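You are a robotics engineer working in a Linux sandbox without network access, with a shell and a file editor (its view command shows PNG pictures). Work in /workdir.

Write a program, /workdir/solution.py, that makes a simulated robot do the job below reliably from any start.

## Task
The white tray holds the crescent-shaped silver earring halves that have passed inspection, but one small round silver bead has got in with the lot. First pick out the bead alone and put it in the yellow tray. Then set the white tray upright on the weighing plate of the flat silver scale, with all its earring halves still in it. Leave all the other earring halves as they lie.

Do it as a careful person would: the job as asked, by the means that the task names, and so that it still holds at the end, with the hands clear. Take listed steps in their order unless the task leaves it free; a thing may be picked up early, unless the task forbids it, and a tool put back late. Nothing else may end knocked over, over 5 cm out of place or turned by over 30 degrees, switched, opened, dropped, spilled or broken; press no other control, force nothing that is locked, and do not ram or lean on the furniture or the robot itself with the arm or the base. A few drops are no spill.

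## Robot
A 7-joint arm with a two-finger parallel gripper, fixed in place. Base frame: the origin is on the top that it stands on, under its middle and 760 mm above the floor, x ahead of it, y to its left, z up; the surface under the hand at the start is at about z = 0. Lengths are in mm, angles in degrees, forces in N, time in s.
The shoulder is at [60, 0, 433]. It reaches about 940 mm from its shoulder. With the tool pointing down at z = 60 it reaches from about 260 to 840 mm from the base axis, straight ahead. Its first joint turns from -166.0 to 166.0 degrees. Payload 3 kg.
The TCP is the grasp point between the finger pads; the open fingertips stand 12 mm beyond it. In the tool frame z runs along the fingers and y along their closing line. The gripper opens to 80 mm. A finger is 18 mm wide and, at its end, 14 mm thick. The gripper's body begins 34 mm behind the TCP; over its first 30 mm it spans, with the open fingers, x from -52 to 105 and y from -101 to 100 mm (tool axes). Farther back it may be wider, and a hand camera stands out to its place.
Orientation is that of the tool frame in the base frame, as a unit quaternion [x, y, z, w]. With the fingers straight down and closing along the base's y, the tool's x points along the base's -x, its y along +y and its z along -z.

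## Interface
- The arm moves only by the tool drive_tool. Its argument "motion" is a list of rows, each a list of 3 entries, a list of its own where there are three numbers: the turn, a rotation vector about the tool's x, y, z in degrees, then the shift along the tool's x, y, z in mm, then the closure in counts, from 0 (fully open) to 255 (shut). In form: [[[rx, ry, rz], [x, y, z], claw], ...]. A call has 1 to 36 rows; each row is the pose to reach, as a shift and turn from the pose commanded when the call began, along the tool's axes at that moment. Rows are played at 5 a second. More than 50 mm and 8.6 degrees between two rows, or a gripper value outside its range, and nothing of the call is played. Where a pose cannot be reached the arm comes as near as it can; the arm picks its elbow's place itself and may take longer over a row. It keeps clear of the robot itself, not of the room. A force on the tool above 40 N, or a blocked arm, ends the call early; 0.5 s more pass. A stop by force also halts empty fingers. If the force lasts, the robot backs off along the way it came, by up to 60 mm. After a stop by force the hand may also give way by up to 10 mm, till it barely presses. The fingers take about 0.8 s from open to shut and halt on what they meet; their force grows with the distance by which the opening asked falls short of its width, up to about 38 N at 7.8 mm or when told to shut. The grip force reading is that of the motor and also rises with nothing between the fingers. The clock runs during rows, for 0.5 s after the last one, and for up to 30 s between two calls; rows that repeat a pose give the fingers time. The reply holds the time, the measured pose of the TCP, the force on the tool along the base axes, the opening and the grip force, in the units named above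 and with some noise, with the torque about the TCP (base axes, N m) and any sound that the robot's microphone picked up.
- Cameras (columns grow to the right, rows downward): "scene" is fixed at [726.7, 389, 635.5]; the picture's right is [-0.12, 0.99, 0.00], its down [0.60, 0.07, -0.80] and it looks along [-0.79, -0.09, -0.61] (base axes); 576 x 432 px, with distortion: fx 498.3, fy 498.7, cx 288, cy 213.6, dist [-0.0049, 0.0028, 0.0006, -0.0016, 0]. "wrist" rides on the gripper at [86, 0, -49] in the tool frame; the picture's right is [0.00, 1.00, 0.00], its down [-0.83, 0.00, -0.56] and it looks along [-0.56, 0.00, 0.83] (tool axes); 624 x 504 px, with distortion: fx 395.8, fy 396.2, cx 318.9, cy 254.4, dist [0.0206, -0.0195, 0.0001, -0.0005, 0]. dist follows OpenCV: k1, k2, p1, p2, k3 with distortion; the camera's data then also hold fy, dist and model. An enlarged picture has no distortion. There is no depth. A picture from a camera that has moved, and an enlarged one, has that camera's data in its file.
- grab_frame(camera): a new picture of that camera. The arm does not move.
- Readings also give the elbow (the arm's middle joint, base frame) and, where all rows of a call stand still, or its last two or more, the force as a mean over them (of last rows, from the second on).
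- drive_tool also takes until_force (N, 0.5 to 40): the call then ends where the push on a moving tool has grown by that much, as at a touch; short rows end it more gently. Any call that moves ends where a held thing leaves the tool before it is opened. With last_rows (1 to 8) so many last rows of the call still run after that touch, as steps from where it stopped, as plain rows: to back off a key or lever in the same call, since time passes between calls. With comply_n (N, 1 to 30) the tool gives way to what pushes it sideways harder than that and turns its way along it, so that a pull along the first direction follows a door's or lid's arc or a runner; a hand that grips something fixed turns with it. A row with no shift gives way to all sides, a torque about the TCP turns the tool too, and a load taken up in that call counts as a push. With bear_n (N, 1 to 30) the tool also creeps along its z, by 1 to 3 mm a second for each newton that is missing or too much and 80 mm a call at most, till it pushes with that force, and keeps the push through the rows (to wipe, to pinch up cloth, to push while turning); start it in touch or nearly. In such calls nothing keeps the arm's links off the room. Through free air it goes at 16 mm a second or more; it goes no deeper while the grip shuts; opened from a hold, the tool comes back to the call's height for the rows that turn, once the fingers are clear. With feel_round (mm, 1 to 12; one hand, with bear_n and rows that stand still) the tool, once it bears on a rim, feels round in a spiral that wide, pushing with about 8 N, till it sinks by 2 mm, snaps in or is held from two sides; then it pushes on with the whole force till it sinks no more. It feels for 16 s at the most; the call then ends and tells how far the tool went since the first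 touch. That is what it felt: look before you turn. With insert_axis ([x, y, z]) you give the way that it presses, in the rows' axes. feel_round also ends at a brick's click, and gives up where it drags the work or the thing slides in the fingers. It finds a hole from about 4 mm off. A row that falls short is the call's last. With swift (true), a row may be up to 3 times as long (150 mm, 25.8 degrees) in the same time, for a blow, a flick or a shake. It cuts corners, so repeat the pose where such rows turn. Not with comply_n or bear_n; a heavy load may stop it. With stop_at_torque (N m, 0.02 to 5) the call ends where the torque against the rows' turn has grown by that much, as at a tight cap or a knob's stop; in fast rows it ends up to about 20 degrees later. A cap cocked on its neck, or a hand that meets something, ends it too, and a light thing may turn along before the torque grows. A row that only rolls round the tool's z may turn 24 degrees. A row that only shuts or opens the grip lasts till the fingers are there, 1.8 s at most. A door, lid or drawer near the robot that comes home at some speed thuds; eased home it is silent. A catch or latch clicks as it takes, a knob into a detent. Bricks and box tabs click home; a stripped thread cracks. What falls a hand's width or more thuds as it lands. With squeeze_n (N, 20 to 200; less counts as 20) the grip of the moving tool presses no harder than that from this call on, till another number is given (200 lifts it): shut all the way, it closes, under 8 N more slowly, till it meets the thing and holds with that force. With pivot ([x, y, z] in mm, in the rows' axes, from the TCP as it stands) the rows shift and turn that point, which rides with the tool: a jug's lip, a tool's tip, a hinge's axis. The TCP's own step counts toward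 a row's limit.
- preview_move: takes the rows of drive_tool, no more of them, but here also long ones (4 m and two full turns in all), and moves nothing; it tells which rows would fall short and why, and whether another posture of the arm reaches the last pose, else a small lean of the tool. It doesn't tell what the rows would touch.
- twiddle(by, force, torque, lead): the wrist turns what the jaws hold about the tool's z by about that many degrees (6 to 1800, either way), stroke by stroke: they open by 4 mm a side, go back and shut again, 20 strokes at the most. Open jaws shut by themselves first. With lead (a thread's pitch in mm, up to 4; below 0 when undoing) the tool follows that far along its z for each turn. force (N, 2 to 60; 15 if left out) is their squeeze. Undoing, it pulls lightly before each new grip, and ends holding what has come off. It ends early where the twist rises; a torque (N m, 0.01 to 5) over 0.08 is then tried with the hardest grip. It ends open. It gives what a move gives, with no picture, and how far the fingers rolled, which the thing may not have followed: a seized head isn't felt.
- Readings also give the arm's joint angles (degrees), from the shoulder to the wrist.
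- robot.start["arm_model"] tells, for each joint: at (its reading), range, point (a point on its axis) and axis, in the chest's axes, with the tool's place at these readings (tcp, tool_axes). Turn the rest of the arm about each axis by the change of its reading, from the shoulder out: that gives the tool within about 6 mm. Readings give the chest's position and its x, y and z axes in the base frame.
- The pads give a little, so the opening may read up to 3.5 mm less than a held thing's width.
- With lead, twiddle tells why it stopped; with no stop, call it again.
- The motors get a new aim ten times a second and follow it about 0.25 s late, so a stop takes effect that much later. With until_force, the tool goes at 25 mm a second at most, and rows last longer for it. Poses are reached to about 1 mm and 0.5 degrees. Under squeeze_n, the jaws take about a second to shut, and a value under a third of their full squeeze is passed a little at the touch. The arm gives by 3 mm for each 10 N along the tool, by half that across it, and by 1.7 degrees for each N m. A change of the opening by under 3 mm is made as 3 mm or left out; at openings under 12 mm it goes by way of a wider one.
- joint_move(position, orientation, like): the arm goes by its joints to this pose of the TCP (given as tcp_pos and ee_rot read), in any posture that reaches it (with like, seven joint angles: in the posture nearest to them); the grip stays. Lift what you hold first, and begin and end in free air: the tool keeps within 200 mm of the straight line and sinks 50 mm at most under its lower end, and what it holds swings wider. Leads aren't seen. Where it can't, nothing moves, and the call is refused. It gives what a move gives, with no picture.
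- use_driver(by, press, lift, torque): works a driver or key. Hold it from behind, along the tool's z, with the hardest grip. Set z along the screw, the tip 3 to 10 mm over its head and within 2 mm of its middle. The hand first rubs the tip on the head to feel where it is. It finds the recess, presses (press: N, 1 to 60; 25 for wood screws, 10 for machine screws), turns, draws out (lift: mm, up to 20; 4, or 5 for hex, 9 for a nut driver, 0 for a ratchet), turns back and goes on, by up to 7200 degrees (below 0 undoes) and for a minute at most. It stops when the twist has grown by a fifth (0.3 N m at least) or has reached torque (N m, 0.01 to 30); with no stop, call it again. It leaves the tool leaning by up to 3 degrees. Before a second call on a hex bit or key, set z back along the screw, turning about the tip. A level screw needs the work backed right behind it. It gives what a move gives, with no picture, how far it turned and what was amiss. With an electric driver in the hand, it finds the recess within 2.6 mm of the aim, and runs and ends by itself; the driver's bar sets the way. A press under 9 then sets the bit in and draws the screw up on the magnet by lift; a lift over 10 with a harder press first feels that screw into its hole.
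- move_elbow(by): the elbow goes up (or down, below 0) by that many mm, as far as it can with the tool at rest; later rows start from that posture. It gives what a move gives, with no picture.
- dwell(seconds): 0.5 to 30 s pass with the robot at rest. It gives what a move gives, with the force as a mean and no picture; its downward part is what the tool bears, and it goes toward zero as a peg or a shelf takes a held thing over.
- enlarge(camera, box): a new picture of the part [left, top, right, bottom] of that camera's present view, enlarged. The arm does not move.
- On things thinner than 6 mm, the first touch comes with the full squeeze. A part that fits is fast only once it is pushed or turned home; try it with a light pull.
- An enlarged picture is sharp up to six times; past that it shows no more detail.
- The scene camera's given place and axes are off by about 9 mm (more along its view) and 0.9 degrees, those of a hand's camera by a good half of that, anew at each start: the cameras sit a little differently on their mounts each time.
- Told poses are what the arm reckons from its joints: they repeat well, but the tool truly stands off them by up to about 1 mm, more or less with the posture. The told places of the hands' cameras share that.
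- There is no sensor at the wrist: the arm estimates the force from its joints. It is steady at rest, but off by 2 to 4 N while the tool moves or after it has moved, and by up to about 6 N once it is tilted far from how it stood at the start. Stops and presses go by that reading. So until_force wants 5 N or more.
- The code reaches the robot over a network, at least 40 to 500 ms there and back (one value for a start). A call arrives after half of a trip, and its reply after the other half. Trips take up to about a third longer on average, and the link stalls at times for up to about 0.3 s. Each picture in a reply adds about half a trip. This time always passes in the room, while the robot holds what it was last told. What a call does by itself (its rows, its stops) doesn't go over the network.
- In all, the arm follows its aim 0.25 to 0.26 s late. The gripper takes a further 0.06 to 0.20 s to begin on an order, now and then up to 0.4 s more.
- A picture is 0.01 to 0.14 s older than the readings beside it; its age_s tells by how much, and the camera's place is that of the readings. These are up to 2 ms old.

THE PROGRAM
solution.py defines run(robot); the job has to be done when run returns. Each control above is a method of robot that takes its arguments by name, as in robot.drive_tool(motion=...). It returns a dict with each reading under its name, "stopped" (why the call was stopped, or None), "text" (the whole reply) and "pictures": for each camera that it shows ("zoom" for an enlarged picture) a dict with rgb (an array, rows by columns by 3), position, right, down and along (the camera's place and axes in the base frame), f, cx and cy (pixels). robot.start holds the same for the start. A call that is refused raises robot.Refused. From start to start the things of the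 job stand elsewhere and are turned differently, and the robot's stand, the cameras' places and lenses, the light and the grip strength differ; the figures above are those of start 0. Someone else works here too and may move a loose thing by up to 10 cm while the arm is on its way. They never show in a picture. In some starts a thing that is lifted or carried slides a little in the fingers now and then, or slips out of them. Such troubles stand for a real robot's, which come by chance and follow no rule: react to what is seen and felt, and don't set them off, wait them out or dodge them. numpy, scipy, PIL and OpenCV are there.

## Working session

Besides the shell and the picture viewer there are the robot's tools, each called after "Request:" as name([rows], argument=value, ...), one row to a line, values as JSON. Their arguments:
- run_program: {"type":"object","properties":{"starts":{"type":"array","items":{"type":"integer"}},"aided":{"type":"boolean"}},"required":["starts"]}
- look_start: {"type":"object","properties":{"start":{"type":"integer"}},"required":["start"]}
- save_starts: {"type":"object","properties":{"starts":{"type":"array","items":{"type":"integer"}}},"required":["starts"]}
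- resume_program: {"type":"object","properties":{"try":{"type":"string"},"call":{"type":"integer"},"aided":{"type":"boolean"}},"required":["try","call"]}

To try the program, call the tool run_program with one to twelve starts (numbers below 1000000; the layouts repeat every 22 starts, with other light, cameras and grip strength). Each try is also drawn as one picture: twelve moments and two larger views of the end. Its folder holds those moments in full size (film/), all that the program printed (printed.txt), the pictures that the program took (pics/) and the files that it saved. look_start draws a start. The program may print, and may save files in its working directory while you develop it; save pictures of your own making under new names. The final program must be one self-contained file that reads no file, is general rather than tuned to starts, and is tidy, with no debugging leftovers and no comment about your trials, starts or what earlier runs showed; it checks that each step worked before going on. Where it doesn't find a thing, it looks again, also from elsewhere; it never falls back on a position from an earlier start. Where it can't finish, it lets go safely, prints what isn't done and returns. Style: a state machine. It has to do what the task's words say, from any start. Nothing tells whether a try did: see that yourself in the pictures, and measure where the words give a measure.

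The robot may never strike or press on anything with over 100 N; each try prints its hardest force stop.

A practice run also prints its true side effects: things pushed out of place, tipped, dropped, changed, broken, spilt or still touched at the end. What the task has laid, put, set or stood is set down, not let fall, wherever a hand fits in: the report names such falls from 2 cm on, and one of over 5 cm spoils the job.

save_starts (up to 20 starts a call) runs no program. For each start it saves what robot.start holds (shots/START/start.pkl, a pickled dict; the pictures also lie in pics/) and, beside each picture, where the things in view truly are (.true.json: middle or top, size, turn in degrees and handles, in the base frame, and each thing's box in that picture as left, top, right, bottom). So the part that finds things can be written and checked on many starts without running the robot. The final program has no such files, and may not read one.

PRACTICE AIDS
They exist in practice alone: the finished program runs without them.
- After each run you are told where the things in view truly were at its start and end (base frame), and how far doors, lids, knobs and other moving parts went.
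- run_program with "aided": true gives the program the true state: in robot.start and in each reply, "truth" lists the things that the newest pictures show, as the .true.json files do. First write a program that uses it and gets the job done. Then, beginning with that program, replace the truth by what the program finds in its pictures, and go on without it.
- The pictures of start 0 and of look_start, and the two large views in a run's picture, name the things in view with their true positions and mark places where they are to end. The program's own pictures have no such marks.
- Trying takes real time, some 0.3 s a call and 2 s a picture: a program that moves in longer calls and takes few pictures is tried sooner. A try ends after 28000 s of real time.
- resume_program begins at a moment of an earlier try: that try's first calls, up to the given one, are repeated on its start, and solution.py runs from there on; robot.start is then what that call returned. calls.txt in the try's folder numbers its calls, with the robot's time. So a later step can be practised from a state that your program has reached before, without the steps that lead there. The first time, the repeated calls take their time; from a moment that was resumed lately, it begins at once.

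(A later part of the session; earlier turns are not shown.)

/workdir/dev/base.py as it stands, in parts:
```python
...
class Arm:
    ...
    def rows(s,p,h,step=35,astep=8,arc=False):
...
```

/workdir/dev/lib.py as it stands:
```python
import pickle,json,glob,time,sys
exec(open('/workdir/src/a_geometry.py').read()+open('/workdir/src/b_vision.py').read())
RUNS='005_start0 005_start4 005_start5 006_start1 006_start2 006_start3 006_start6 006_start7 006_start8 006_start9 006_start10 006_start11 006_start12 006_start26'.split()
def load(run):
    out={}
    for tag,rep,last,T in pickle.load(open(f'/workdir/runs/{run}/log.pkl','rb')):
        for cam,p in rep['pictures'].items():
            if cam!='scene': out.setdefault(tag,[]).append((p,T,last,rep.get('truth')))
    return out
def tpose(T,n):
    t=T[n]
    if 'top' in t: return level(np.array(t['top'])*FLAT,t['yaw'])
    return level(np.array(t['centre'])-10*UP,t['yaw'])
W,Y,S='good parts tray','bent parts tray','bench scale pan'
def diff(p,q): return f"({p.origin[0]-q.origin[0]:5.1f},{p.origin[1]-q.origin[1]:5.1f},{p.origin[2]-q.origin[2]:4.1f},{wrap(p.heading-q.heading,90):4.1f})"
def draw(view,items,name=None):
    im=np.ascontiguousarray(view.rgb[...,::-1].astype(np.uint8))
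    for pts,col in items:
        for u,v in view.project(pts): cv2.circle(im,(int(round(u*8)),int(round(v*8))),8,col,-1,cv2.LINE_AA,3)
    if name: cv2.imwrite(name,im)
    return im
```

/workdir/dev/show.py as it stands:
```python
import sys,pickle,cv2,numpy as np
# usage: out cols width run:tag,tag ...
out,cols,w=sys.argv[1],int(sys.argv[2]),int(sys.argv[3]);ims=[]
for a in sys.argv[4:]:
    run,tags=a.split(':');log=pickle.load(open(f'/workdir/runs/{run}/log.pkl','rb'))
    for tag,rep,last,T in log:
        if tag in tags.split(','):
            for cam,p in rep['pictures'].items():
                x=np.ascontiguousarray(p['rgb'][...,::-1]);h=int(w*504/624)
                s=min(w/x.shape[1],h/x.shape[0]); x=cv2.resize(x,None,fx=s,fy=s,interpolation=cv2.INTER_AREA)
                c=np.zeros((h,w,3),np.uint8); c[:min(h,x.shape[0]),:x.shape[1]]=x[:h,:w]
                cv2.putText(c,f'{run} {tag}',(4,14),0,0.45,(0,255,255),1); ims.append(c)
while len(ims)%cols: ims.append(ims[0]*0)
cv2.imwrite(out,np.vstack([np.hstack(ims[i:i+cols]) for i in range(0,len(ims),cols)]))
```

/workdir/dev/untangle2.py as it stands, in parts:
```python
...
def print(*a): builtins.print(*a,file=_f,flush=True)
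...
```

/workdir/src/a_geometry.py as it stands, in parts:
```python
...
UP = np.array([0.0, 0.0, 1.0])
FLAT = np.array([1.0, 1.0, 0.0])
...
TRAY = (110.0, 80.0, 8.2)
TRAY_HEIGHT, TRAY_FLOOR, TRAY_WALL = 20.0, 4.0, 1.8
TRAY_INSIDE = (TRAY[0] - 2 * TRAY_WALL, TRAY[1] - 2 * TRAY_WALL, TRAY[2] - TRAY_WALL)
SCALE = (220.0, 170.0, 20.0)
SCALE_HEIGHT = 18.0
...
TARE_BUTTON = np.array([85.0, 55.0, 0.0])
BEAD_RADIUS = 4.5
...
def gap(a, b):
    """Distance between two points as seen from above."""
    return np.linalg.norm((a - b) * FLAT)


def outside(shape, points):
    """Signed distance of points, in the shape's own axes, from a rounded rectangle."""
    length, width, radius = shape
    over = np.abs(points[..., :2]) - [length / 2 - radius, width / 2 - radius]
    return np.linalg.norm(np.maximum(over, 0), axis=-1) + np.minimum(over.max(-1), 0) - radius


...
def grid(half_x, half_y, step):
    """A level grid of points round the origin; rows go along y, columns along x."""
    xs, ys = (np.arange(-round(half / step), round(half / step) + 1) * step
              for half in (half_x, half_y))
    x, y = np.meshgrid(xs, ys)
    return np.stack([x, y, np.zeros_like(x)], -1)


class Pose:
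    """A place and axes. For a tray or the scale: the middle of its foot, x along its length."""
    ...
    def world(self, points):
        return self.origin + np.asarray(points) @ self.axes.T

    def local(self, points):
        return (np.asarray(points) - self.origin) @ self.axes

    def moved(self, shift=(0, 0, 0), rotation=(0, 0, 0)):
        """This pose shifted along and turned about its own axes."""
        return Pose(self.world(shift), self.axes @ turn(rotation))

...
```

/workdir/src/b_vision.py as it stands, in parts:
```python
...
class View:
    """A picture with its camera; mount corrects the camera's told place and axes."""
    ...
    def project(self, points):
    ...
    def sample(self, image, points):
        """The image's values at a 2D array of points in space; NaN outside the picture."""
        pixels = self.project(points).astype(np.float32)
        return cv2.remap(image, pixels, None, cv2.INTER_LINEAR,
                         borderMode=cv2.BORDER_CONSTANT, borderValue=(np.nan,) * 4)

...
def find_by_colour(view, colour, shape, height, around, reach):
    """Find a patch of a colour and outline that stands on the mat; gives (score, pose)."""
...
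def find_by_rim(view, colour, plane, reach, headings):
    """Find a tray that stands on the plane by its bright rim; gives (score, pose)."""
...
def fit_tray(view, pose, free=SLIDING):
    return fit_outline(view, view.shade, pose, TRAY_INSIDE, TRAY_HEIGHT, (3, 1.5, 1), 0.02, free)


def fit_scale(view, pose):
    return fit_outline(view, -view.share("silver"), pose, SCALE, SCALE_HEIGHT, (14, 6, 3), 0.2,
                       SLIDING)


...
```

```bash
cd /workdir; cat > src/c_things.py <<'E'

def shows_floor(view, tray, points):
    """Which points, in the tray's axes, the camera sees through the tray's opening."""
    eye = tray.local(view.camera.origin)
    crossing = points + (eye - points) * (TRAY_HEIGHT - points[..., 2:]) / (eye[2] - points[..., 2:])
    return (outside(TRAY_INSIDE, crossing) < -1.5) & (outside(TRAY_INSIDE, points) < -0.5)


def find_bead(view, base, half_x, half_y, allowed):
    """Find a shiny ball on the base pose's plane: a closed round edge with a busy inside.

    Gives the score and the ball's middle; allowed tells where, in base's axes, it may lie.
    """
    cells = grid(half_x, half_y, 0.5) + BEAD_RADIUS * UP
    middles = base.world(cells)
    sight = middles - view.camera.origin
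    across = np.cross(sight, view.camera.axes[:, 1])
    upward = np.cross(sight, across)
    across, upward = (v / np.linalg.norm(v, axis=-1, keepdims=True) for v in (across, upward))
    shade = cv2.GaussianBlur(view.shade, (0, 0), 1.0)

    def ring(radius, count):
        return np.array([view.sample(shade, middles + radius * (across * x + upward * y))
                         for x, y, _ in map(unit, np.arange(count) * 360 / count)])

    step = ring(BEAD_RADIUS + 0.6, 24) - ring(BEAD_RADIUS - 0.6, 24)
    beyond = ring(BEAD_RADIUS + 1.8, 24) - ring(BEAD_RADIUS + 0.6, 24)
    closed = np.mean(abs(step) / (abs(step) + abs(beyond) + 0.03), 0)
    inside = np.concatenate([ring(1.0, 6), ring(2.2, 12)])
    spread = inside.std(0)
    score = np.nan_to_num(closed * spread / (spread + 0.03)) * allowed(cells)
    best = np.unravel_index(score.argmax(), score.shape)
    return score[best], middles[best]


def find_bead_in(view, tray):
    return find_bead(view, tray.moved(TRAY_FLOOR * UP), TRAY[0] / 2, TRAY[1] / 2,
                     lambda cells: outside(TRAY_INSIDE, cells) < 1 - BEAD_RADIUS)


def find_contents(view, tray, bead=None):
    """The small things on a tray's floor, but for the bead: their points, in the tray's axes."""
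    cells = grid(TRAY[0] / 2, TRAY[1] / 2, 0.5) + (TRAY_FLOOR + 1.5) * UP
    shade = np.nan_to_num(view.sample(cv2.GaussianBlur(view.shade, (0, 0), 1.0), tray.world(cells)))
    seen = shows_floor(view, tray, cells) & (shade > 0)
    if bead is not None:
        sight = (bead - view.camera.origin) / np.linalg.norm(bead - view.camera.origin)
        seen &= np.linalg.norm(np.cross(tray.world(cells) - bead, sight), axis=-1) > BEAD_RADIUS + 2
    if not seen.any():
        return []
    ridge = cv2.morphologyEx(shade, cv2.MORPH_TOPHAT, np.ones((7, 7)))
    marked = np.uint8(seen & (ridge > 0.06 + 3 * np.median(ridge[seen])))
    count, labels = cv2.connectedComponents(cv2.dilate(marked, np.ones((5, 5))))
    things = [cells[(labels == label) & (marked > 0)] for label in range(1, count)]
    return [thing for thing in things if len(thing) >= 16]


def face_display(view, scale):
    """Turn the scale's pose so that x points to the end with the black button.

    Gives None if the picture does not tell the ends apart.
    """
    spot = grid(22, 22, 2.0) + SCALE_HEIGHT * UP
    poses, darkness = (scale, scale.moved(rotation=180 * UP)), []
    for pose in poses:
        patches = [view.sample(view.shade, pose.world(spot * [0.7, 0.7, 1] + TARE_BUTTON * [1, side, 1]))
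                   for side in (-1, 1)]
        darkness.append(max(np.percentile(p, 80) - np.percentile(p, 12) for p in patches))
    darkness = np.nan_to_num(darkness)
    return poses[darkness.argmax()] if darkness.max() > darkness.min() + 0.3 else None

E
sed -i "s#+open('/workdir/src/b_vision.py').read())#+open('/workdir/src/b_vision.py').read()+open('/workdir/src/c_things.py').read())#" dev/lib.py
cat > dev/t_bead.py <<'E'
exec(open('/workdir/dev/lib.py').read())
np.set_printoptions(suppress=True,precision=1)
M=pickle.load(open('/workdir/dev/mounts.pkl','rb'));ims=[]
for run in RUNS:
    L=load(run);o=[run[4:].ljust(7)];m=M[run]
    for tag,n,col,z in(('v1z',W,'silver',0),('v2z',W,'silver',0),('hover',W,'silver',0),('yellowz',Y,'yellow',0),('v3z',W,'silver',0),('endz',W,'silver',18)):
        if tag not in L: continue
        p,T,last,_=L[tag][-1];v=View(p,m);q=tpose(T,n)
        s,a=find_by_rim(v,col,Pose(q.origin*FLAT+[0,0,z]),10,q.heading+np.arange(-2,3,2))
        ag,b,rays=fit_tray(v,a);t=time.time()
        sc,P=find_bead_in(v,b);t=time.time()-t;B=np.array(T['silver bead']['centre'])
        has=gap(B,b.origin)<60
        s2,_=find_bead(v,b.moved(4*UP),55,40,lambda c:(outside(TRAY_INSIDE,c)<-3.5)&(np.linalg.norm((c-b.local(B))*FLAT,axis=-1)>6))
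        C=find_contents(v,b,P if has else None)
        o.append(f"{tag} "+(f"{sc:.2f}/{s2:.2f} {gap(P,B):.1f}" if has else f"-/{sc:.2f}")+f" n{len(C)}|")
        if tag in('v2z','endz'): ims.append(cv2.resize(draw(v,[(b.world(c),(0,0,255)) for c in C]+[(P[None],(255,0,0))]),(374,302)))
    p,T,last,_=L['scale'][0];v=View(p,m);q=tpose(T,S)
    sc,a=find_by_colour(v,'silver',SCALE,18,q.origin,400);ag,b,_=fit_scale(v,a);b2=face_display(v,b)
    o.append(f"scale {sc:.2f} {ag:.2f} "+(diff(b2.moved([-18,0,0]),q) if b2 else 'None'))
    print(*o)
print(t)
ims+=[ims[0]*0]*(-len(ims)%5);cv2.imwrite('/tmp/a.png',np.vstack([np.hstack(ims[i:i+5]) for i in range(0,15,5)]))
E
python3 dev/t_bead.py
```

```text
start0  v1z 0.51/0.48 1.0 n4| v2z 0.52/0.50 1.0 n4| hover 0.55/0.52 1.6 n6| yellowz 0.56/0.47 1.3 n1| v3z -/0.50 n4| endz -/0.49 n4| scale 0.76 0.41 ( -6.6, -7.4, 0.0, 0.1)
start4  v1z 0.52/0.47 1.5 n4| v2z 0.51/0.51 1.2 n4| hover 0.55/0.55 37.0 n4| yellowz 0.68/0.40 1.6 n0| v3z -/0.51 n4| endz -/0.52 n4| scale 0.75 0.62 None
start5  v1z 0.47/0.47 43.8 n5| v2z 0.53/0.52 0.5 n4| hover 0.56/0.56 38.2 n8| yellowz 0.60/0.45 1.2 n0| v3z -/0.52 n4| endz -/0.49 n4| scale 0.77 0.41 ( -8.4, -0.0, 0.0, 0.0)
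start1  v1z 0.49/0.47 1.0 n4| v2z 0.53/0.47 0.4 n4| hover 0.60/0.48 1.1 n5| yellowz 0.62/0.43 0.9 n1| v3z -/0.47 n4| endz -/0.48 n4| scale 0.98 1.00 ( -0.5, -0.3, 0.0, 0.3)
start2  v1z 0.50/0.45 0.3 n4| v2z 0.51/0.51 39.1 n4| hover 0.54/0.50 0.9 n4| yellowz 0.63/0.40 1.1 n1| v3z -/0.49 n4| endz -/0.49 n4| scale 0.97 0.95 ( -0.7, -0.4, 0.0,-0.2)
start3  v1z 0.47/0.46 0.9 n4| v2z 0.51/0.50 0.7 n4| hover 0.57/0.51 0.4 n3| yellowz 0.58/0.44 0.5 n1| v3z -/0.51 n4| endz -/0.46 n2| scale 0.96 0.52 (  0.6,  0.4, 0.0,-0.1)
start6  v1z 0.47/0.45 0.9 n4| v2z 0.50/0.50 39.0 n5| hover 0.51/0.51 35.1 n5| yellowz 0.55/0.44 0.4 n0| v3z -/0.50 n4| scale 0.96 0.95 (  0.3,  0.2, 0.0,-0.1)
start7  v1z 0.48/0.47 0.7 n4| v2z 0.52/0.50 0.7 n4| hover 0.58/0.57 0.4 n5| v3z 0.53/0.52 0.9 n4| endz 0.60/0.49 0.5 n4| scale 0.97 0.72 (  0.8, -0.3, 0.0,-0.2)
start8  v1z 0.50/0.47 0.5 n4| v2z 0.52/0.49 0.5 n4| hover 0.55/0.55 36.2 n6| yellowz 0.64/0.41 0.6 n1| v3z -/0.47 n4| endz -/0.50 n4| scale 0.97 0.96 ( -0.3, -0.2, 0.0,-0.2)
start9  v1z 0.48/0.48 45.5 n5| v2z 0.51/0.51 35.5 n6| hover 0.54/0.53 0.7 n6| yellowz 0.58/0.44 0.5 n1| v3z -/0.52 n4| endz -/0.50 n4| scale 0.96 0.84 (  1.2, -0.6, 0.0, 0.1)
start10 v1z 0.52/0.46 0.7 n4| v2z 0.51/0.50 0.8 n4| hover 0.51/0.49 0.4 n3| yellowz 0.54/0.47 0.3 n0| v3z -/0.49 n4| endz -/0.48 n2| scale 0.96 0.97 (  1.5,  0.4, 0.0,-0.4)
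start11 v1z 0.47/0.47 40.7 n4| v2z 0.50/0.50 38.8 n4| hover 0.50/0.50 42.7 n5| yellowz 0.58/0.44 0.9 n1| v3z -/0.54 n4| endz -/0.47 n4| scale 0.96 0.69 (  1.2, -1.1, 0.0,-0.5)
start12 v1z 0.51/0.48 0.4 n4| v2z 0.55/0.51 0.3 n4| hover 0.54/0.49 0.4 n5| yellowz 0.54/0.48 0.7 n1| v3z -/0.51 n4| endz -/0.56 n3| scale 0.96 0.66 ( -0.7, -0.3, 0.0, 0.4)
start26 v1z 0.54/0.49 0.3 n4| v2z 0.52/0.51 0.3 n4| hover 0.56/0.56 37.6 n5| yellowz 0.65/0.43 0.6 n1| v3z -/0.54 n4| endz -/0.48 n4| scale 0.96 0.87 (  0.0,  0.1, 0.0,-0.1)
0.3237764835357666
```

View /tmp/a.png

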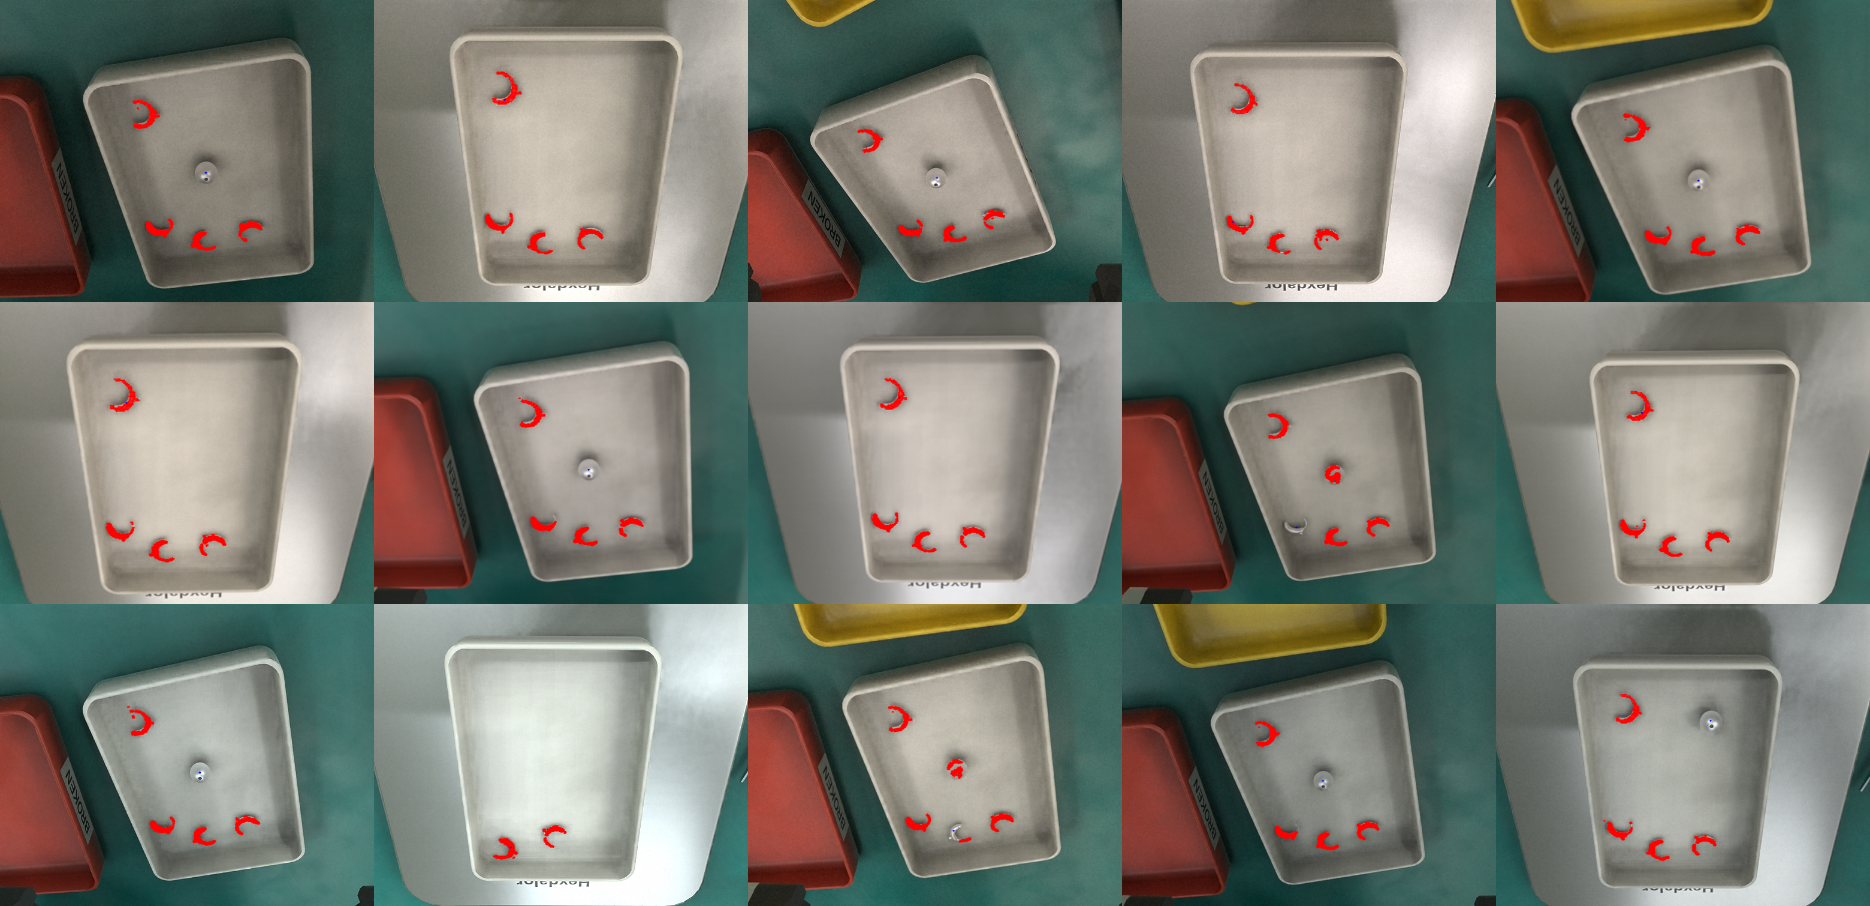

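```bash
cd /workdir; cat > dev/t_patch.py <<'E'
exec(open('/workdir/dev/lib.py').read())
M=pickle.load(open('/workdir/dev/mounts.pkl','rb'));rows={}
def patch(v,P):
    s=P-v.camera.origin;a=np.cross(v.camera.axes[:,1],s);a/=np.linalg.norm(a);u=np.cross(s,a);u/=np.linalg.norm(u)
    g=grid(9,9,.15);return np.nan_to_num(v.sample(v.rgb,P+g[...,:1]*a+g[...,1:2]*u))[...,::-1]
for run in RUNS:
    L=load(run);m=M[run]
    for tag,n,col,z in(('v1z',W,'silver',0),('v2z',W,'silver',0),('hover',W,'silver',0),('yellowz',Y,'yellow',0)):
        if tag not in L: tag,n,col='v3z',W,'silver'
        p,T,last,_=L[tag][-1];v=View(p,m);q=tpose(T,n)
        s,a=find_by_rim(v,col,Pose(q.origin*FLAT+[0,0,z]),10,q.heading+np.arange(-2,3,2))
        ag,b,rays=fit_tray(v,a);B=np.array(T['silver bead']['centre'])
        for k in(0,1):
            s2,P=find_bead(v,b.moved(4*UP),55,40,lambda c:(outside(TRAY_INSIDE,c)<-3.5)&((np.linalg.norm((c-b.local(B))*FLAT,axis=-1)>6)==k))
            rows.setdefault((k,'yellowz' if tag=='v3z' else tag),[]).append(patch(v,P))
cv2.imwrite('/tmp/a.png',np.vstack([np.hstack(rows[k]) for k in sorted(rows)][:7]).astype(np.uint8))
E
python3 dev/t_patch.py
```

```text
(no output)
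```

View /tmp/a.png

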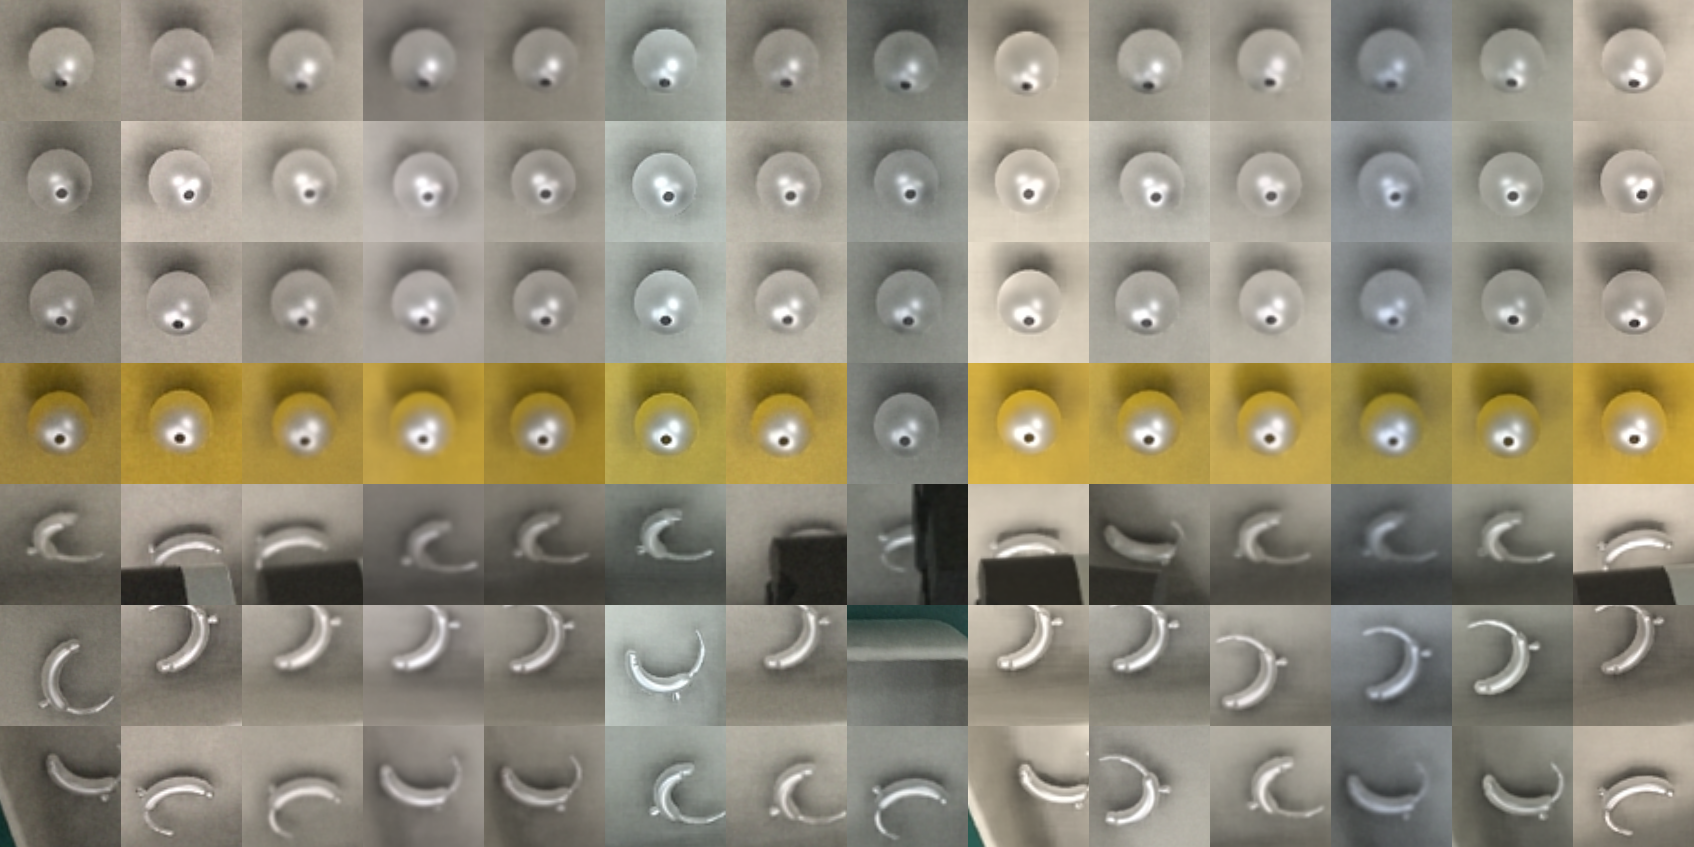

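```bash
cd /workdir; python3 - <<'E'
s=open('src/c_things.py').read()
i=s.index('    shade = cv2.GaussianBlur(view.shade, (0, 0), 1.0)\n\n    def ring');j=s.index('    best = np.unravel_index')
s=s[:i]+'''    pixel = np.linalg.norm(base.origin - view.camera.origin) / view.focus[0]
    shade = cv2.GaussianBlur(view.shade, (0, 0), max(0.7, 0.3 / pixel))

    def ring(radius, count, twist=0.0):
        return np.array([view.sample(shade, middles + radius * (across * x + upward * y))
                         for x, y, _ in map(unit, np.arange(count) * 360 / count + twist)])

    radius = BEAD_RADIUS + 0.2
    radial = ring(radius - 0.4, 24) - ring(radius + 0.4, 24)
    tangential = ring(radius, 24, 5) - ring(radius, 24, -5)
    roundness = np.mean((np.where(radial > 0, 1, 0.5) * radial ** 2 - tangential ** 2)
                        / (radial ** 2 + tangential ** 2 + 0.02 ** 2), 0)
    body = np.median(np.concatenate([ring(1.0, 5), ring(2.2, 10)]), 0)
    glow = body - np.median(ring(radius + 1.2, 16), 0)
    score = np.nan_to_num(roundness * np.clip(glow / 0.12, 0, 1)) * allowed(cells)
'''+s[j:]
open('src/c_things.py','w').write(s)
E
python3 dev/t_bead.py | cut -d'|' -f1-6
```

```text
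start0  v1z 0.73/0.31 1.0 n4| v2z 0.69/0.40 1.0 n4| hover 0.66/0.41 2.1 n6| yellowz 0.56/0.26 1.3 n1| v3z -/0.35 n4| endz -/0.30 n4
start4  v1z 0.42/0.29 1.5 n4| v2z 0.50/0.50 41.9 n4| hover 0.48/0.48 41.6 n4| yellowz 0.84/0.15 1.6 n0| v3z -/0.47 n4| endz -/0.33 n4
start5  v1z 0.53/0.22 0.4 n4| v2z 0.67/0.30 0.5 n4| hover 0.59/0.46 0.8 n7| yellowz 0.70/0.22 1.2 n0| v3z -/0.30 n4| endz -/0.29 n4
start1  v1z 0.62/0.16 0.5 n4| v2z 0.69/0.31 0.4 n4| hover 0.76/0.42 0.9 n5| yellowz 0.77/0.19 0.9 n1| v3z -/0.36 n4| endz -/0.26 n4
start2  v1z 0.66/0.21 0.3 n4| v2z 0.68/0.34 0.2 n4| hover 0.64/0.32 0.9 n4| yellowz 0.82/0.16 1.1 n1| v3z -/0.37 n4| endz -/0.26 n4
start3  v1z 0.59/0.20 0.7 n4| v2z 0.67/0.33 0.7 n4| hover 0.62/0.34 0.9 n3| yellowz 0.61/0.25 0.5 n1| v3z -/0.32 n4| endz -/0.22 n2
start6  v1z 0.63/0.23 0.5 n4| v2z 0.40/0.29 0.9 n4| hover 0.62/0.32 0.3 n5| yellowz 0.51/0.18 0.5 n0| v3z -/0.33 n4| scale 0.96 0.95 (  0.3,  0.2, 0.0,-0.1)
start7  v1z 0.52/0.30 1.0 n4| v2z 0.63/0.34 1.1 n4| hover 0.76/0.34 1.2 n5| v3z 0.69/0.31 1.1 n4| endz 0.63/0.30 0.5 n4| scale 0.97 0.72 (  0.8, -0.3, 0.0,-0.2)
start8  v1z 0.51/0.21 0.8 n4| v2z 0.38/0.38 40.9 n4| hover 0.62/0.29 0.6 n6| yellowz 0.77/0.32 0.6 n1| v3z -/0.40 n4| endz -/0.26 n4
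start9  v1z 0.48/0.21 1.5 n4| v2z 0.68/0.30 1.0 n4| hover 0.65/0.36 1.5 n6| yellowz 0.58/0.26 0.2 n1| v3z -/0.37 n4| endz -/0.29 n4
start10 v1z 0.68/0.22 0.7 n4| v2z 0.65/0.25 0.4 n4| hover 0.61/0.35 0.2 n3| yellowz 0.50/0.30 0.3 n0| v3z -/0.33 n4| endz -/0.28 n2
start11 v1z 0.45/0.31 0.7 n4| v2z 0.65/0.34 1.6 n4| hover 0.60/0.43 2.4 n5| yellowz 0.62/0.24 0.9 n1| v3z -/0.37 n4| endz -/0.35 n4
start12 v1z 0.79/0.20 0.3 n4| v2z 0.53/0.42 0.7 n4| hover 0.56/0.35 0.7 n5| yellowz 0.48/0.25 0.3 n1| v3z -/0.37 n4| endz -/0.30 n3
start26 v1z 0.37/0.37 43.2 n4| v2z 0.46/0.46 41.0 n4| hover 0.35/0.35 44.4 n4| yellowz 0.76/0.16 0.6 n1| v3z -/0.48 n4| endz -/0.31 n4
0.3842613697052002
```

```bash
cd /workdir; python3 - <<'E'
s=open('src/c_things.py').read()
i=s.index('    def ring(');j=s.index('    best = np.unravel_index')
s=s[:i]+'''    brush = cv2.getStructuringElement(cv2.MORPH_ELLIPSE, (2 * round(2 / pixel) + 1,) * 2)
    glint = cv2.morphologyEx(shade, cv2.MORPH_TOPHAT, brush)

    def ring(image, radius, count, twist=0.0):
        return np.array([view.sample(image, middles + radius * (across * x + upward * y))
                         for x, y, _ in map(unit, np.arange(count) * 360 / count + twist)])

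    radius = BEAD_RADIUS + 0.2
    radial = ring(shade, radius - 0.4, 24) - ring(shade, radius + 0.4, 24)
    tangential = ring(shade, radius, 24, 5) - ring(shade, radius, 24, -5)
    roundness = np.mean((np.where(radial > 0, 1, 0.5) * radial ** 2 - tangential ** 2)
                        / (radial ** 2 + tangential ** 2 + 0.02 ** 2), 0)
    within = np.concatenate([ring(glint, 0.8, 5), ring(glint, 1.8, 10), ring(glint, 2.8, 15)]).max(0)
    across_edge = np.sort(ring(glint, radius + 0.3, 24), 0)[-3:].mean(0)
    score = np.nan_to_num(roundness * np.clip(1.3 - 1.5 * (across_edge + 0.02) / (within + 1e-3), 0, 1)) * allowed(cells)
'''+s[j:]
open('src/c_things.py','w').write(s)
E
python3 dev/t_bead.py | cut -d'|' -f1-6
```

```text
start0  v1z 0.73/0.22 1.0 n4| v2z 0.69/0.36 1.0 n4| hover 0.63/0.32 1.1 n6| yellowz 0.56/0.15 1.3 n1| v3z -/0.25 n4| endz -/0.30 n4
start4  v1z 0.55/0.22 1.5 n4| v2z 0.63/0.39 1.5 n4| hover 0.51/0.38 2.0 n4| yellowz 0.84/0.10 1.6 n0| v3z -/0.28 n4| endz -/0.26 n4
start5  v1z 0.56/0.29 0.4 n4| v2z 0.67/0.27 0.5 n4| hover 0.59/0.36 0.8 n7| yellowz 0.70/0.06 1.2 n0| v3z -/0.28 n4| endz -/0.28 n4
start1  v1z 0.62/0.26 0.5 n4| v2z 0.69/0.28 0.4 n4| hover 0.76/0.26 0.9 n5| yellowz 0.77/0.19 0.9 n1| v3z -/0.27 n4| endz -/0.28 n4
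start2  v1z 0.66/0.24 0.3 n4| v2z 0.68/0.26 0.2 n4| hover 0.64/0.23 0.9 n4| yellowz 0.82/0.15 1.1 n1| v3z -/0.27 n4| endz -/0.26 n4
start3  v1z 0.60/0.30 0.7 n4| v2z 0.67/0.21 0.7 n4| hover 0.62/0.28 0.4 n3| yellowz 0.61/0.18 0.5 n1| v3z -/0.35 n4| endz -/0.27 n2
start6  v1z 0.63/0.21 0.5 n4| v2z 0.66/0.32 0.3 n4| hover 0.62/0.25 0.3 n5| yellowz 0.51/0.12 0.5 n0| v3z -/0.26 n4| scale 0.96 0.95 (  0.3,  0.2, 0.0,-0.1)
start7  v1z 0.52/0.33 1.0 n4| v2z 0.63/0.25 1.1 n4| hover 0.76/0.42 1.2 n5| v3z 0.69/0.23 1.1 n4| endz 0.63/0.36 0.5 n4| scale 0.97 0.72 (  0.8, -0.3, 0.0,-0.2)
start8  v1z 0.60/0.29 0.5 n4| v2z 0.67/0.25 0.5 n4| hover 0.63/0.22 0.6 n6| yellowz 0.77/0.18 0.6 n1| v3z -/0.23 n4| endz -/0.32 n4
start9  v1z 0.55/0.27 0.6 n4| v2z 0.68/0.27 1.0 n4| hover 0.65/0.31 1.5 n6| yellowz 0.58/0.12 0.2 n1| v3z -/0.30 n4| endz -/0.28 n4
start10 v1z 0.68/0.20 0.7 n4| v2z 0.65/0.31 0.4 n4| hover 0.61/0.33 0.2 n3| yellowz 0.50/0.13 0.3 n0| v3z -/0.19 n4| endz -/0.27 n2
start11 v1z 0.49/0.23 1.2 n4| v2z 0.65/0.30 1.6 n4| hover 0.60/0.33 2.4 n5| yellowz 0.62/0.06 0.9 n1| v3z -/0.25 n4| endz -/0.34 n4
start12 v1z 0.79/0.22 0.3 n4| v2z 0.70/0.28 0.7 n4| hover 0.59/0.34 1.2 n5| yellowz 0.48/0.14 0.3 n1| v3z -/0.23 n4| endz -/0.26 n3
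start26 v1z 0.61/0.36 0.3 n4| v2z 0.61/0.26 0.3 n4| hover 0.55/0.37 0.8 n5| yellowz 0.76/0.17 0.6 n1| v3z -/0.25 n4| endz -/0.36 n4
0.4245491027832031
```

```bash
cd /workdir; cat > dev/t_feat.py <<'E'
exec(open('/workdir/dev/lib.py').read())
M=pickle.load(open('/workdir/dev/mounts.pkl','rb'));D=[]
def feats(view,base):
    cells = grid(55,40, 0.5) + BEAD_RADIUS * UP
    middles = base.world(cells)
    sight = middles - view.camera.origin
    across = np.cross(sight, view.camera.axes[:, 1])
    upward = np.cross(sight, across)
    across, upward = (v / np.linalg.norm(v, axis=-1, keepdims=True) for v in (across, upward))
    pixel = np.linalg.norm(base.origin - view.camera.origin) / view.focus[0]
    shade = cv2.GaussianBlur(view.shade, (0, 0), max(0.7, 0.3 / pixel))
    brush = cv2.getStructuringElement(cv2.MORPH_ELLIPSE, (2 * round(2 / pixel) + 1,) * 2)
    glint = cv2.morphologyEx(shade, cv2.MORPH_TOPHAT, brush)
    def ring(image, radius, count, twist=0.0):
        return np.array([view.sample(image, middles + radius * (across * x + upward * y)) for x, y, _ in map(unit, np.arange(count) * 360 / count + twist)])
    r=4.7;F={}
    rad = ring(shade, r - 0.4, 24) - ring(shade, r + 0.4, 24);tan = ring(shade, r, 24, 5) - ring(shade, r, 24, -5)
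    F['round']=np.mean((np.where(rad > 0, 1, 0.5) * rad ** 2 - tan ** 2)/(rad ** 2 + tan ** 2 + 0.02 ** 2), 0)
    F['round0']=np.mean((np.where(rad > 0, 1, 0) * rad ** 2 - tan ** 2)/(rad ** 2 + tan ** 2 + 0.02 ** 2), 0)
    F['round1']=np.mean((rad ** 2 - tan ** 2)/(rad ** 2 + tan ** 2 + 0.02 ** 2), 0)
    F['in']=np.concatenate([ring(glint, 0.8, 5), ring(glint, 1.8, 10), ring(glint, 2.8, 15)]).max(0)
    F['in2']=np.concatenate([ring(glint, 0.8, 5), ring(glint, 1.8, 10)]).max(0)
    for k,rr in(('e4',4.2),('e5',5.0),('e6',6.0)):
        g=np.sort(ring(glint,rr,32),0);F[k]=g[-3:].mean(0);F[k+'m']=g[-1]
    out=np.median(ring(shade,r+1.2,16),0);b=np.concatenate([ring(shade,1,5),ring(shade,2.2,10)])
    F['glow']=np.median(b,0)-out;F['glowm']=b.mean(0)-out
    F['tanmax']=abs(tan).max(0)
    ok=(outside(TRAY_INSIDE,cells)<-3.5)&(F['round']>0.05)&(F['in']>0.04)&(view.project(middles)[...,1]<(350 if view.dist.any() else 999))
    return {k:v[ok].astype(np.float32) for k,v in F.items()},middles[ok]
for run in RUNS:
    L=load(run);m=M[run]
    for tag,n,col,z in(('v1z',W,'silver',0),('v2z',W,'silver',0),('v2',W,'silver',0),('hover',W,'silver',0),('yellowz',Y,'yellow',0),('v3z',W,'silver',0),('endz',W,'silver',18)):
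        if tag not in L: continue
        p,T,last,_=L[tag][-1];v=View(p,m);q=tpose(T,n)
        s,a=find_by_rim(v,col,Pose(q.origin*FLAT+[0,0,z]),10,q.heading+np.arange(-2,3,2))
        ag,b,rays=fit_tray(v,a);B=np.array(T['silver bead']['centre'])
        F,P=feats(v,b.moved(4*UP));D.append((run,tag,F,np.linalg.norm((P-B)*FLAT,axis=1)))
pickle.dump(D,open('/tmp/feat.pkl','wb'))
E
python3 dev/t_feat.py; cat > dev/t_form.py <<'E'
import pickle,numpy as np
D=pickle.load(open('/tmp/feat.pkl','rb'));c=lambda x:np.clip(x,0,1)
def ev(name,f):
    P=[];N=[]
    for run,tag,F,d in D:
        s=np.nan_to_num(f(F))
        if (d<2.5).any():P.append(s[d<2.5].max())
        if (d>6).any():N.append(s[d>6].max())
    print(name.ljust(30),np.percentile(P,[0,5,50]).round(2),np.percentile(N,[50,95,100]).round(2),round(min(P)/max(N),2))
for R in('round','round0','round1'):
  for I in('in','in2'):
    for en,E in(('e5',lambda F:F['e5']),('e5m',lambda F:F['e5m']),('e56',lambda F:np.maximum(F['e5m'],F['e6m'])),('e456',lambda F:(F['e4m']+F['e5m']+F['e6m'])/3)):
        ev(f'{R} {I} {en}',lambda F:F[R]*c(1.3-1.5*(E(F)+.02)/F[I])*c(F['glowm']/.1))
E
python3 dev/t_form.py
```

```text
round in e5                    [0.14 0.46 0.62] [0.14 0.25 0.35] 0.39
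round in e5m                   [0.14 0.46 0.61] [0.11 0.24 0.31] 0.44
round in e56                   [0.14 0.46 0.61] [0.1  0.2  0.31] 0.44
round in e456                  [0.11 0.45 0.61] [0.09 0.16 0.24] 0.45
round in2 e5                   [0.14 0.46 0.62] [0.11 0.23 0.25] 0.55
round in2 e5m                  [0.14 0.46 0.61] [0.08 0.19 0.24] 0.57
round in2 e56                  [0.14 0.46 0.61] [0.07 0.16 0.22] 0.63
round in2 e456                 [0.11 0.44 0.61] [0.07 0.13 0.15] 0.7
round0 in e5                   [0.09 0.33 0.54] [0.09 0.23 0.32] 0.28
round0 in e5m                  [0.09 0.32 0.54] [0.07 0.21 0.29] 0.32
round0 in e56                  [0.09 0.32 0.54] [0.07 0.15 0.29] 0.32
round0 in e456                 [0.07 0.32 0.53] [0.05 0.13 0.22] 0.33
round0 in2 e5                  [0.09 0.33 0.54] [0.05 0.12 0.16] 0.57
round0 in2 e5m                 [0.09 0.32 0.54] [0.02 0.1  0.15] 0.59
round0 in2 e56                 [0.09 0.32 0.54] [0.02 0.08 0.12] 0.74
round0 in2 e456                [0.07 0.32 0.53] [0.01 0.07 0.1 ] 0.75
round1 in e5                   [0.2  0.55 0.69] [0.22 0.35 0.39] 0.52
round1 in e5m                  [0.18 0.54 0.69] [0.19 0.33 0.36] 0.51
round1 in e56                  [0.18 0.54 0.69] [0.17 0.28 0.35] 0.52
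round1 in e456                 [0.16 0.54 0.69] [0.14 0.26 0.32] 0.5
round1 in2 e5                  [0.18 0.55 0.69] [0.21 0.35 0.39] 0.47
round1 in2 e5m                 [0.18 0.54 0.69] [0.18 0.31 0.34] 0.53
round1 in2 e56                 [0.18 0.54 0.69] [0.14 0.26 0.34] 0.54
round1 in2 e456                [0.14 0.54 0.68] [0.13 0.22 0.28] 0.52/workdir/dev/t_form.py:13: RuntimeWarning: divide by zero encountered in divide
  ev(f'{R} {I} {en}',lambda F:F[R]*c(1.3-1.5*(E(F)+.02)/F[I])*c(F['glowm']/.1))
```

```bash
cd /workdir; cat > dev/t_form.py <<'E'
import pickle,numpy as np,warnings
warnings.simplefilter('ignore')
D=pickle.load(open('/tmp/feat.pkl','rb'));c=lambda x:np.clip(x,0,1)
def ev(name,f):
    P=[];N=[];E=[]
    for run,tag,F,d in D:
        s=np.nan_to_num(f(F))
        if (d<2.5).any():P.append((round(float(s[d<2.5].max()),2),run[4:],tag));E.append(d[s.argmax()])
        if (d>6).any():N.append(s[d>6].max())
    print(name.ljust(20),sorted(P)[:4],np.percentile(N,[50,95,100]).round(2),np.percentile(E,[50,95,100]).round(1))
E3=lambda F:(F['e4m']+F['e5m']+F['e6m'])/3
E2=lambda F:(F['e5m']+F['e6m'])/2
for g in(.001,.05,.1):
  for n,E in(('E3',E3),('E2',E2)):
    ev(f'{g} {n}',lambda F:F['round']*c(1.3-1.5*(E(F)+.02)/F['in2'])*c(F['glowm']/g))
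E
python3 dev/t_form.py
```

```text
0.001 E3             [(0.24, 'start9', 'hover'), (0.44, 'start12', 'yellowz'), (0.49, 'start11', 'v1z'), (0.49, 'start4', 'v2')] [0.09 0.15 0.17] [0.6 1.6 2.4]
0.001 E2             [(0.31, 'start9', 'hover'), (0.48, 'start12', 'yellowz'), (0.49, 'start11', 'v1z'), (0.49, 'start4', 'v2')] [0.12 0.2  0.22] [0.6 1.6 2.4]
0.05 E3              [(0.22, 'start8', 'v2z'), (0.24, 'start9', 'hover'), (0.44, 'start12', 'yellowz'), (0.49, 'start11', 'v1z')] [0.08 0.15 0.17] [0.6 1.6 2.4]
0.05 E2              [(0.27, 'start8', 'v2z'), (0.31, 'start9', 'hover'), (0.48, 'start12', 'yellowz'), (0.49, 'start11', 'v1z')] [0.11 0.2  0.22] [0.6 1.6 2.4]
0.1 E3               [(0.11, 'start8', 'v2z'), (0.24, 'start9', 'hover'), (0.43, 'start26', 'v1z'), (0.44, 'start12', 'yellowz')] [0.07 0.13 0.15] [ 0.6  1.8 39.5]
0.1 E2               [(0.14, 'start8', 'v2z'), (0.31, 'start9', 'hover'), (0.45, 'start8', 'v2'), (0.46, 'start26', 'v1z')] [0.1  0.19 0.22] [ 0.7  1.8 39.5]
```

```bash
cd /workdir; python3 - <<'E'
s=open('src/c_things.py').read()
i=s.index('    within = np.concatenate');j=s.index('    best = np.unravel_index')
s=s[:i]+'''    within = np.maximum(ring(glint, 0.8, 5).max(0), ring(glint, 1.8, 10).max(0))
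    beyond = (ring(glint, radius + 0.3, 32).max(0) + ring(glint, radius + 1.3, 32).max(0)) / 2
    contained = np.clip(1.3 - 1.5 * (beyond + 0.02) / (within + 1e-3), 0, 1)
    score = np.nan_to_num(roundness * contained) * allowed(cells)
'''+s[j:]
open('src/c_things.py','w').write(s)
E
python3 dev/t_bead.py | cut -d'|' -f1-6 | sed 's/v1z//;s/v2z//;s/hover//;s/yellowz//'; python3 dev/show.py /tmp/a.png 4 450 005_start0:scale 005_start4:scale 005_start5:scale 006_start3:scale 021_start7:s0,scale,yellow
```

```text
start0   0.73/0.07 1.0 n4|  0.69/0.15 1.0 n4|  0.63/0.26 1.1 n6|  0.56/0.11 1.3 n1| v3z -/0.11 n4| endz -/0.18 n4
start4   0.55/0.10 1.5 n4|  0.63/0.22 1.5 n4|  0.51/0.24 2.0 n4|  0.84/0.11 1.6 n0| v3z -/0.16 n4| endz -/0.22 n4
start5   0.56/0.11 0.4 n4|  0.67/0.13 0.5 n4|  0.59/0.27 0.8 n7|  0.70/0.01 1.2 n0| v3z -/0.13 n4| endz -/0.18 n4
start1   0.62/0.08 0.5 n4|  0.69/0.12 0.4 n4|  0.76/0.15 0.9 n5|  0.77/0.17 0.9 n1| v3z -/0.13 n4| endz -/0.18 n4
start2   0.66/0.06 0.3 n4|  0.68/0.18 0.2 n4|  0.64/0.15 0.9 n4|  0.82/0.09 1.1 n1| v3z -/0.14 n4| endz -/0.17 n4
start3   0.60/0.11 0.7 n4|  0.67/0.11 0.7 n4|  0.62/0.15 0.9 n3|  0.61/0.10 0.5 n1| v3z -/0.16 n4| endz -/0.12 n2
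start6   0.63/0.08 0.5 n4|  0.66/0.12 0.3 n4|  0.62/0.20 0.3 n5|  0.51/0.08 0.5 n0| v3z -/0.11 n4| scale 0.96 0.95 (  0.3,  0.2, 0.0,-0.1)
start7   0.52/0.13 1.0 n4|  0.63/0.11 1.1 n4|  0.76/0.31 1.2 n5| v3z 0.69/0.16 1.1 n4| endz 0.63/0.14 0.5 n4| scale 0.97 0.72 (  0.8, -0.3, 0.0,-0.2)
start8   0.60/0.09 0.5 n4|  0.67/0.21 0.5 n4|  0.63/0.12 0.6 n6|  0.77/0.14 0.6 n1| v3z -/0.22 n4| endz -/0.21 n4
start9   0.55/0.10 0.6 n4|  0.68/0.23 1.0 n4|  0.65/0.25 1.5 n6|  0.58/0.11 0.2 n1| v3z -/0.26 n4| endz -/0.14 n4
start10  0.68/0.07 0.7 n4|  0.65/0.14 0.4 n4|  0.61/0.19 0.2 n3|  0.50/0.04 0.3 n0| v3z -/0.12 n4| endz -/0.13 n2
start11  0.49/0.10 1.2 n4|  0.65/0.13 1.6 n4|  0.60/0.23 2.4 n5|  0.62/0.06 0.9 n1| v3z -/0.11 n4| endz -/0.14 n4
start12  0.79/0.09 0.3 n4|  0.70/0.15 0.7 n4|  0.59/0.18 1.2 n5|  0.48/0.14 0.3 n1| v3z -/0.10 n4| endz -/0.13 n3
start26  0.61/0.19 0.3 n4|  0.61/0.18 0.3 n4|  0.56/0.25 1.0 n5|  0.76/0.04 0.6 n1| v3z -/0.16 n4| endz -/0.19 n4
0.5031595230102539
```

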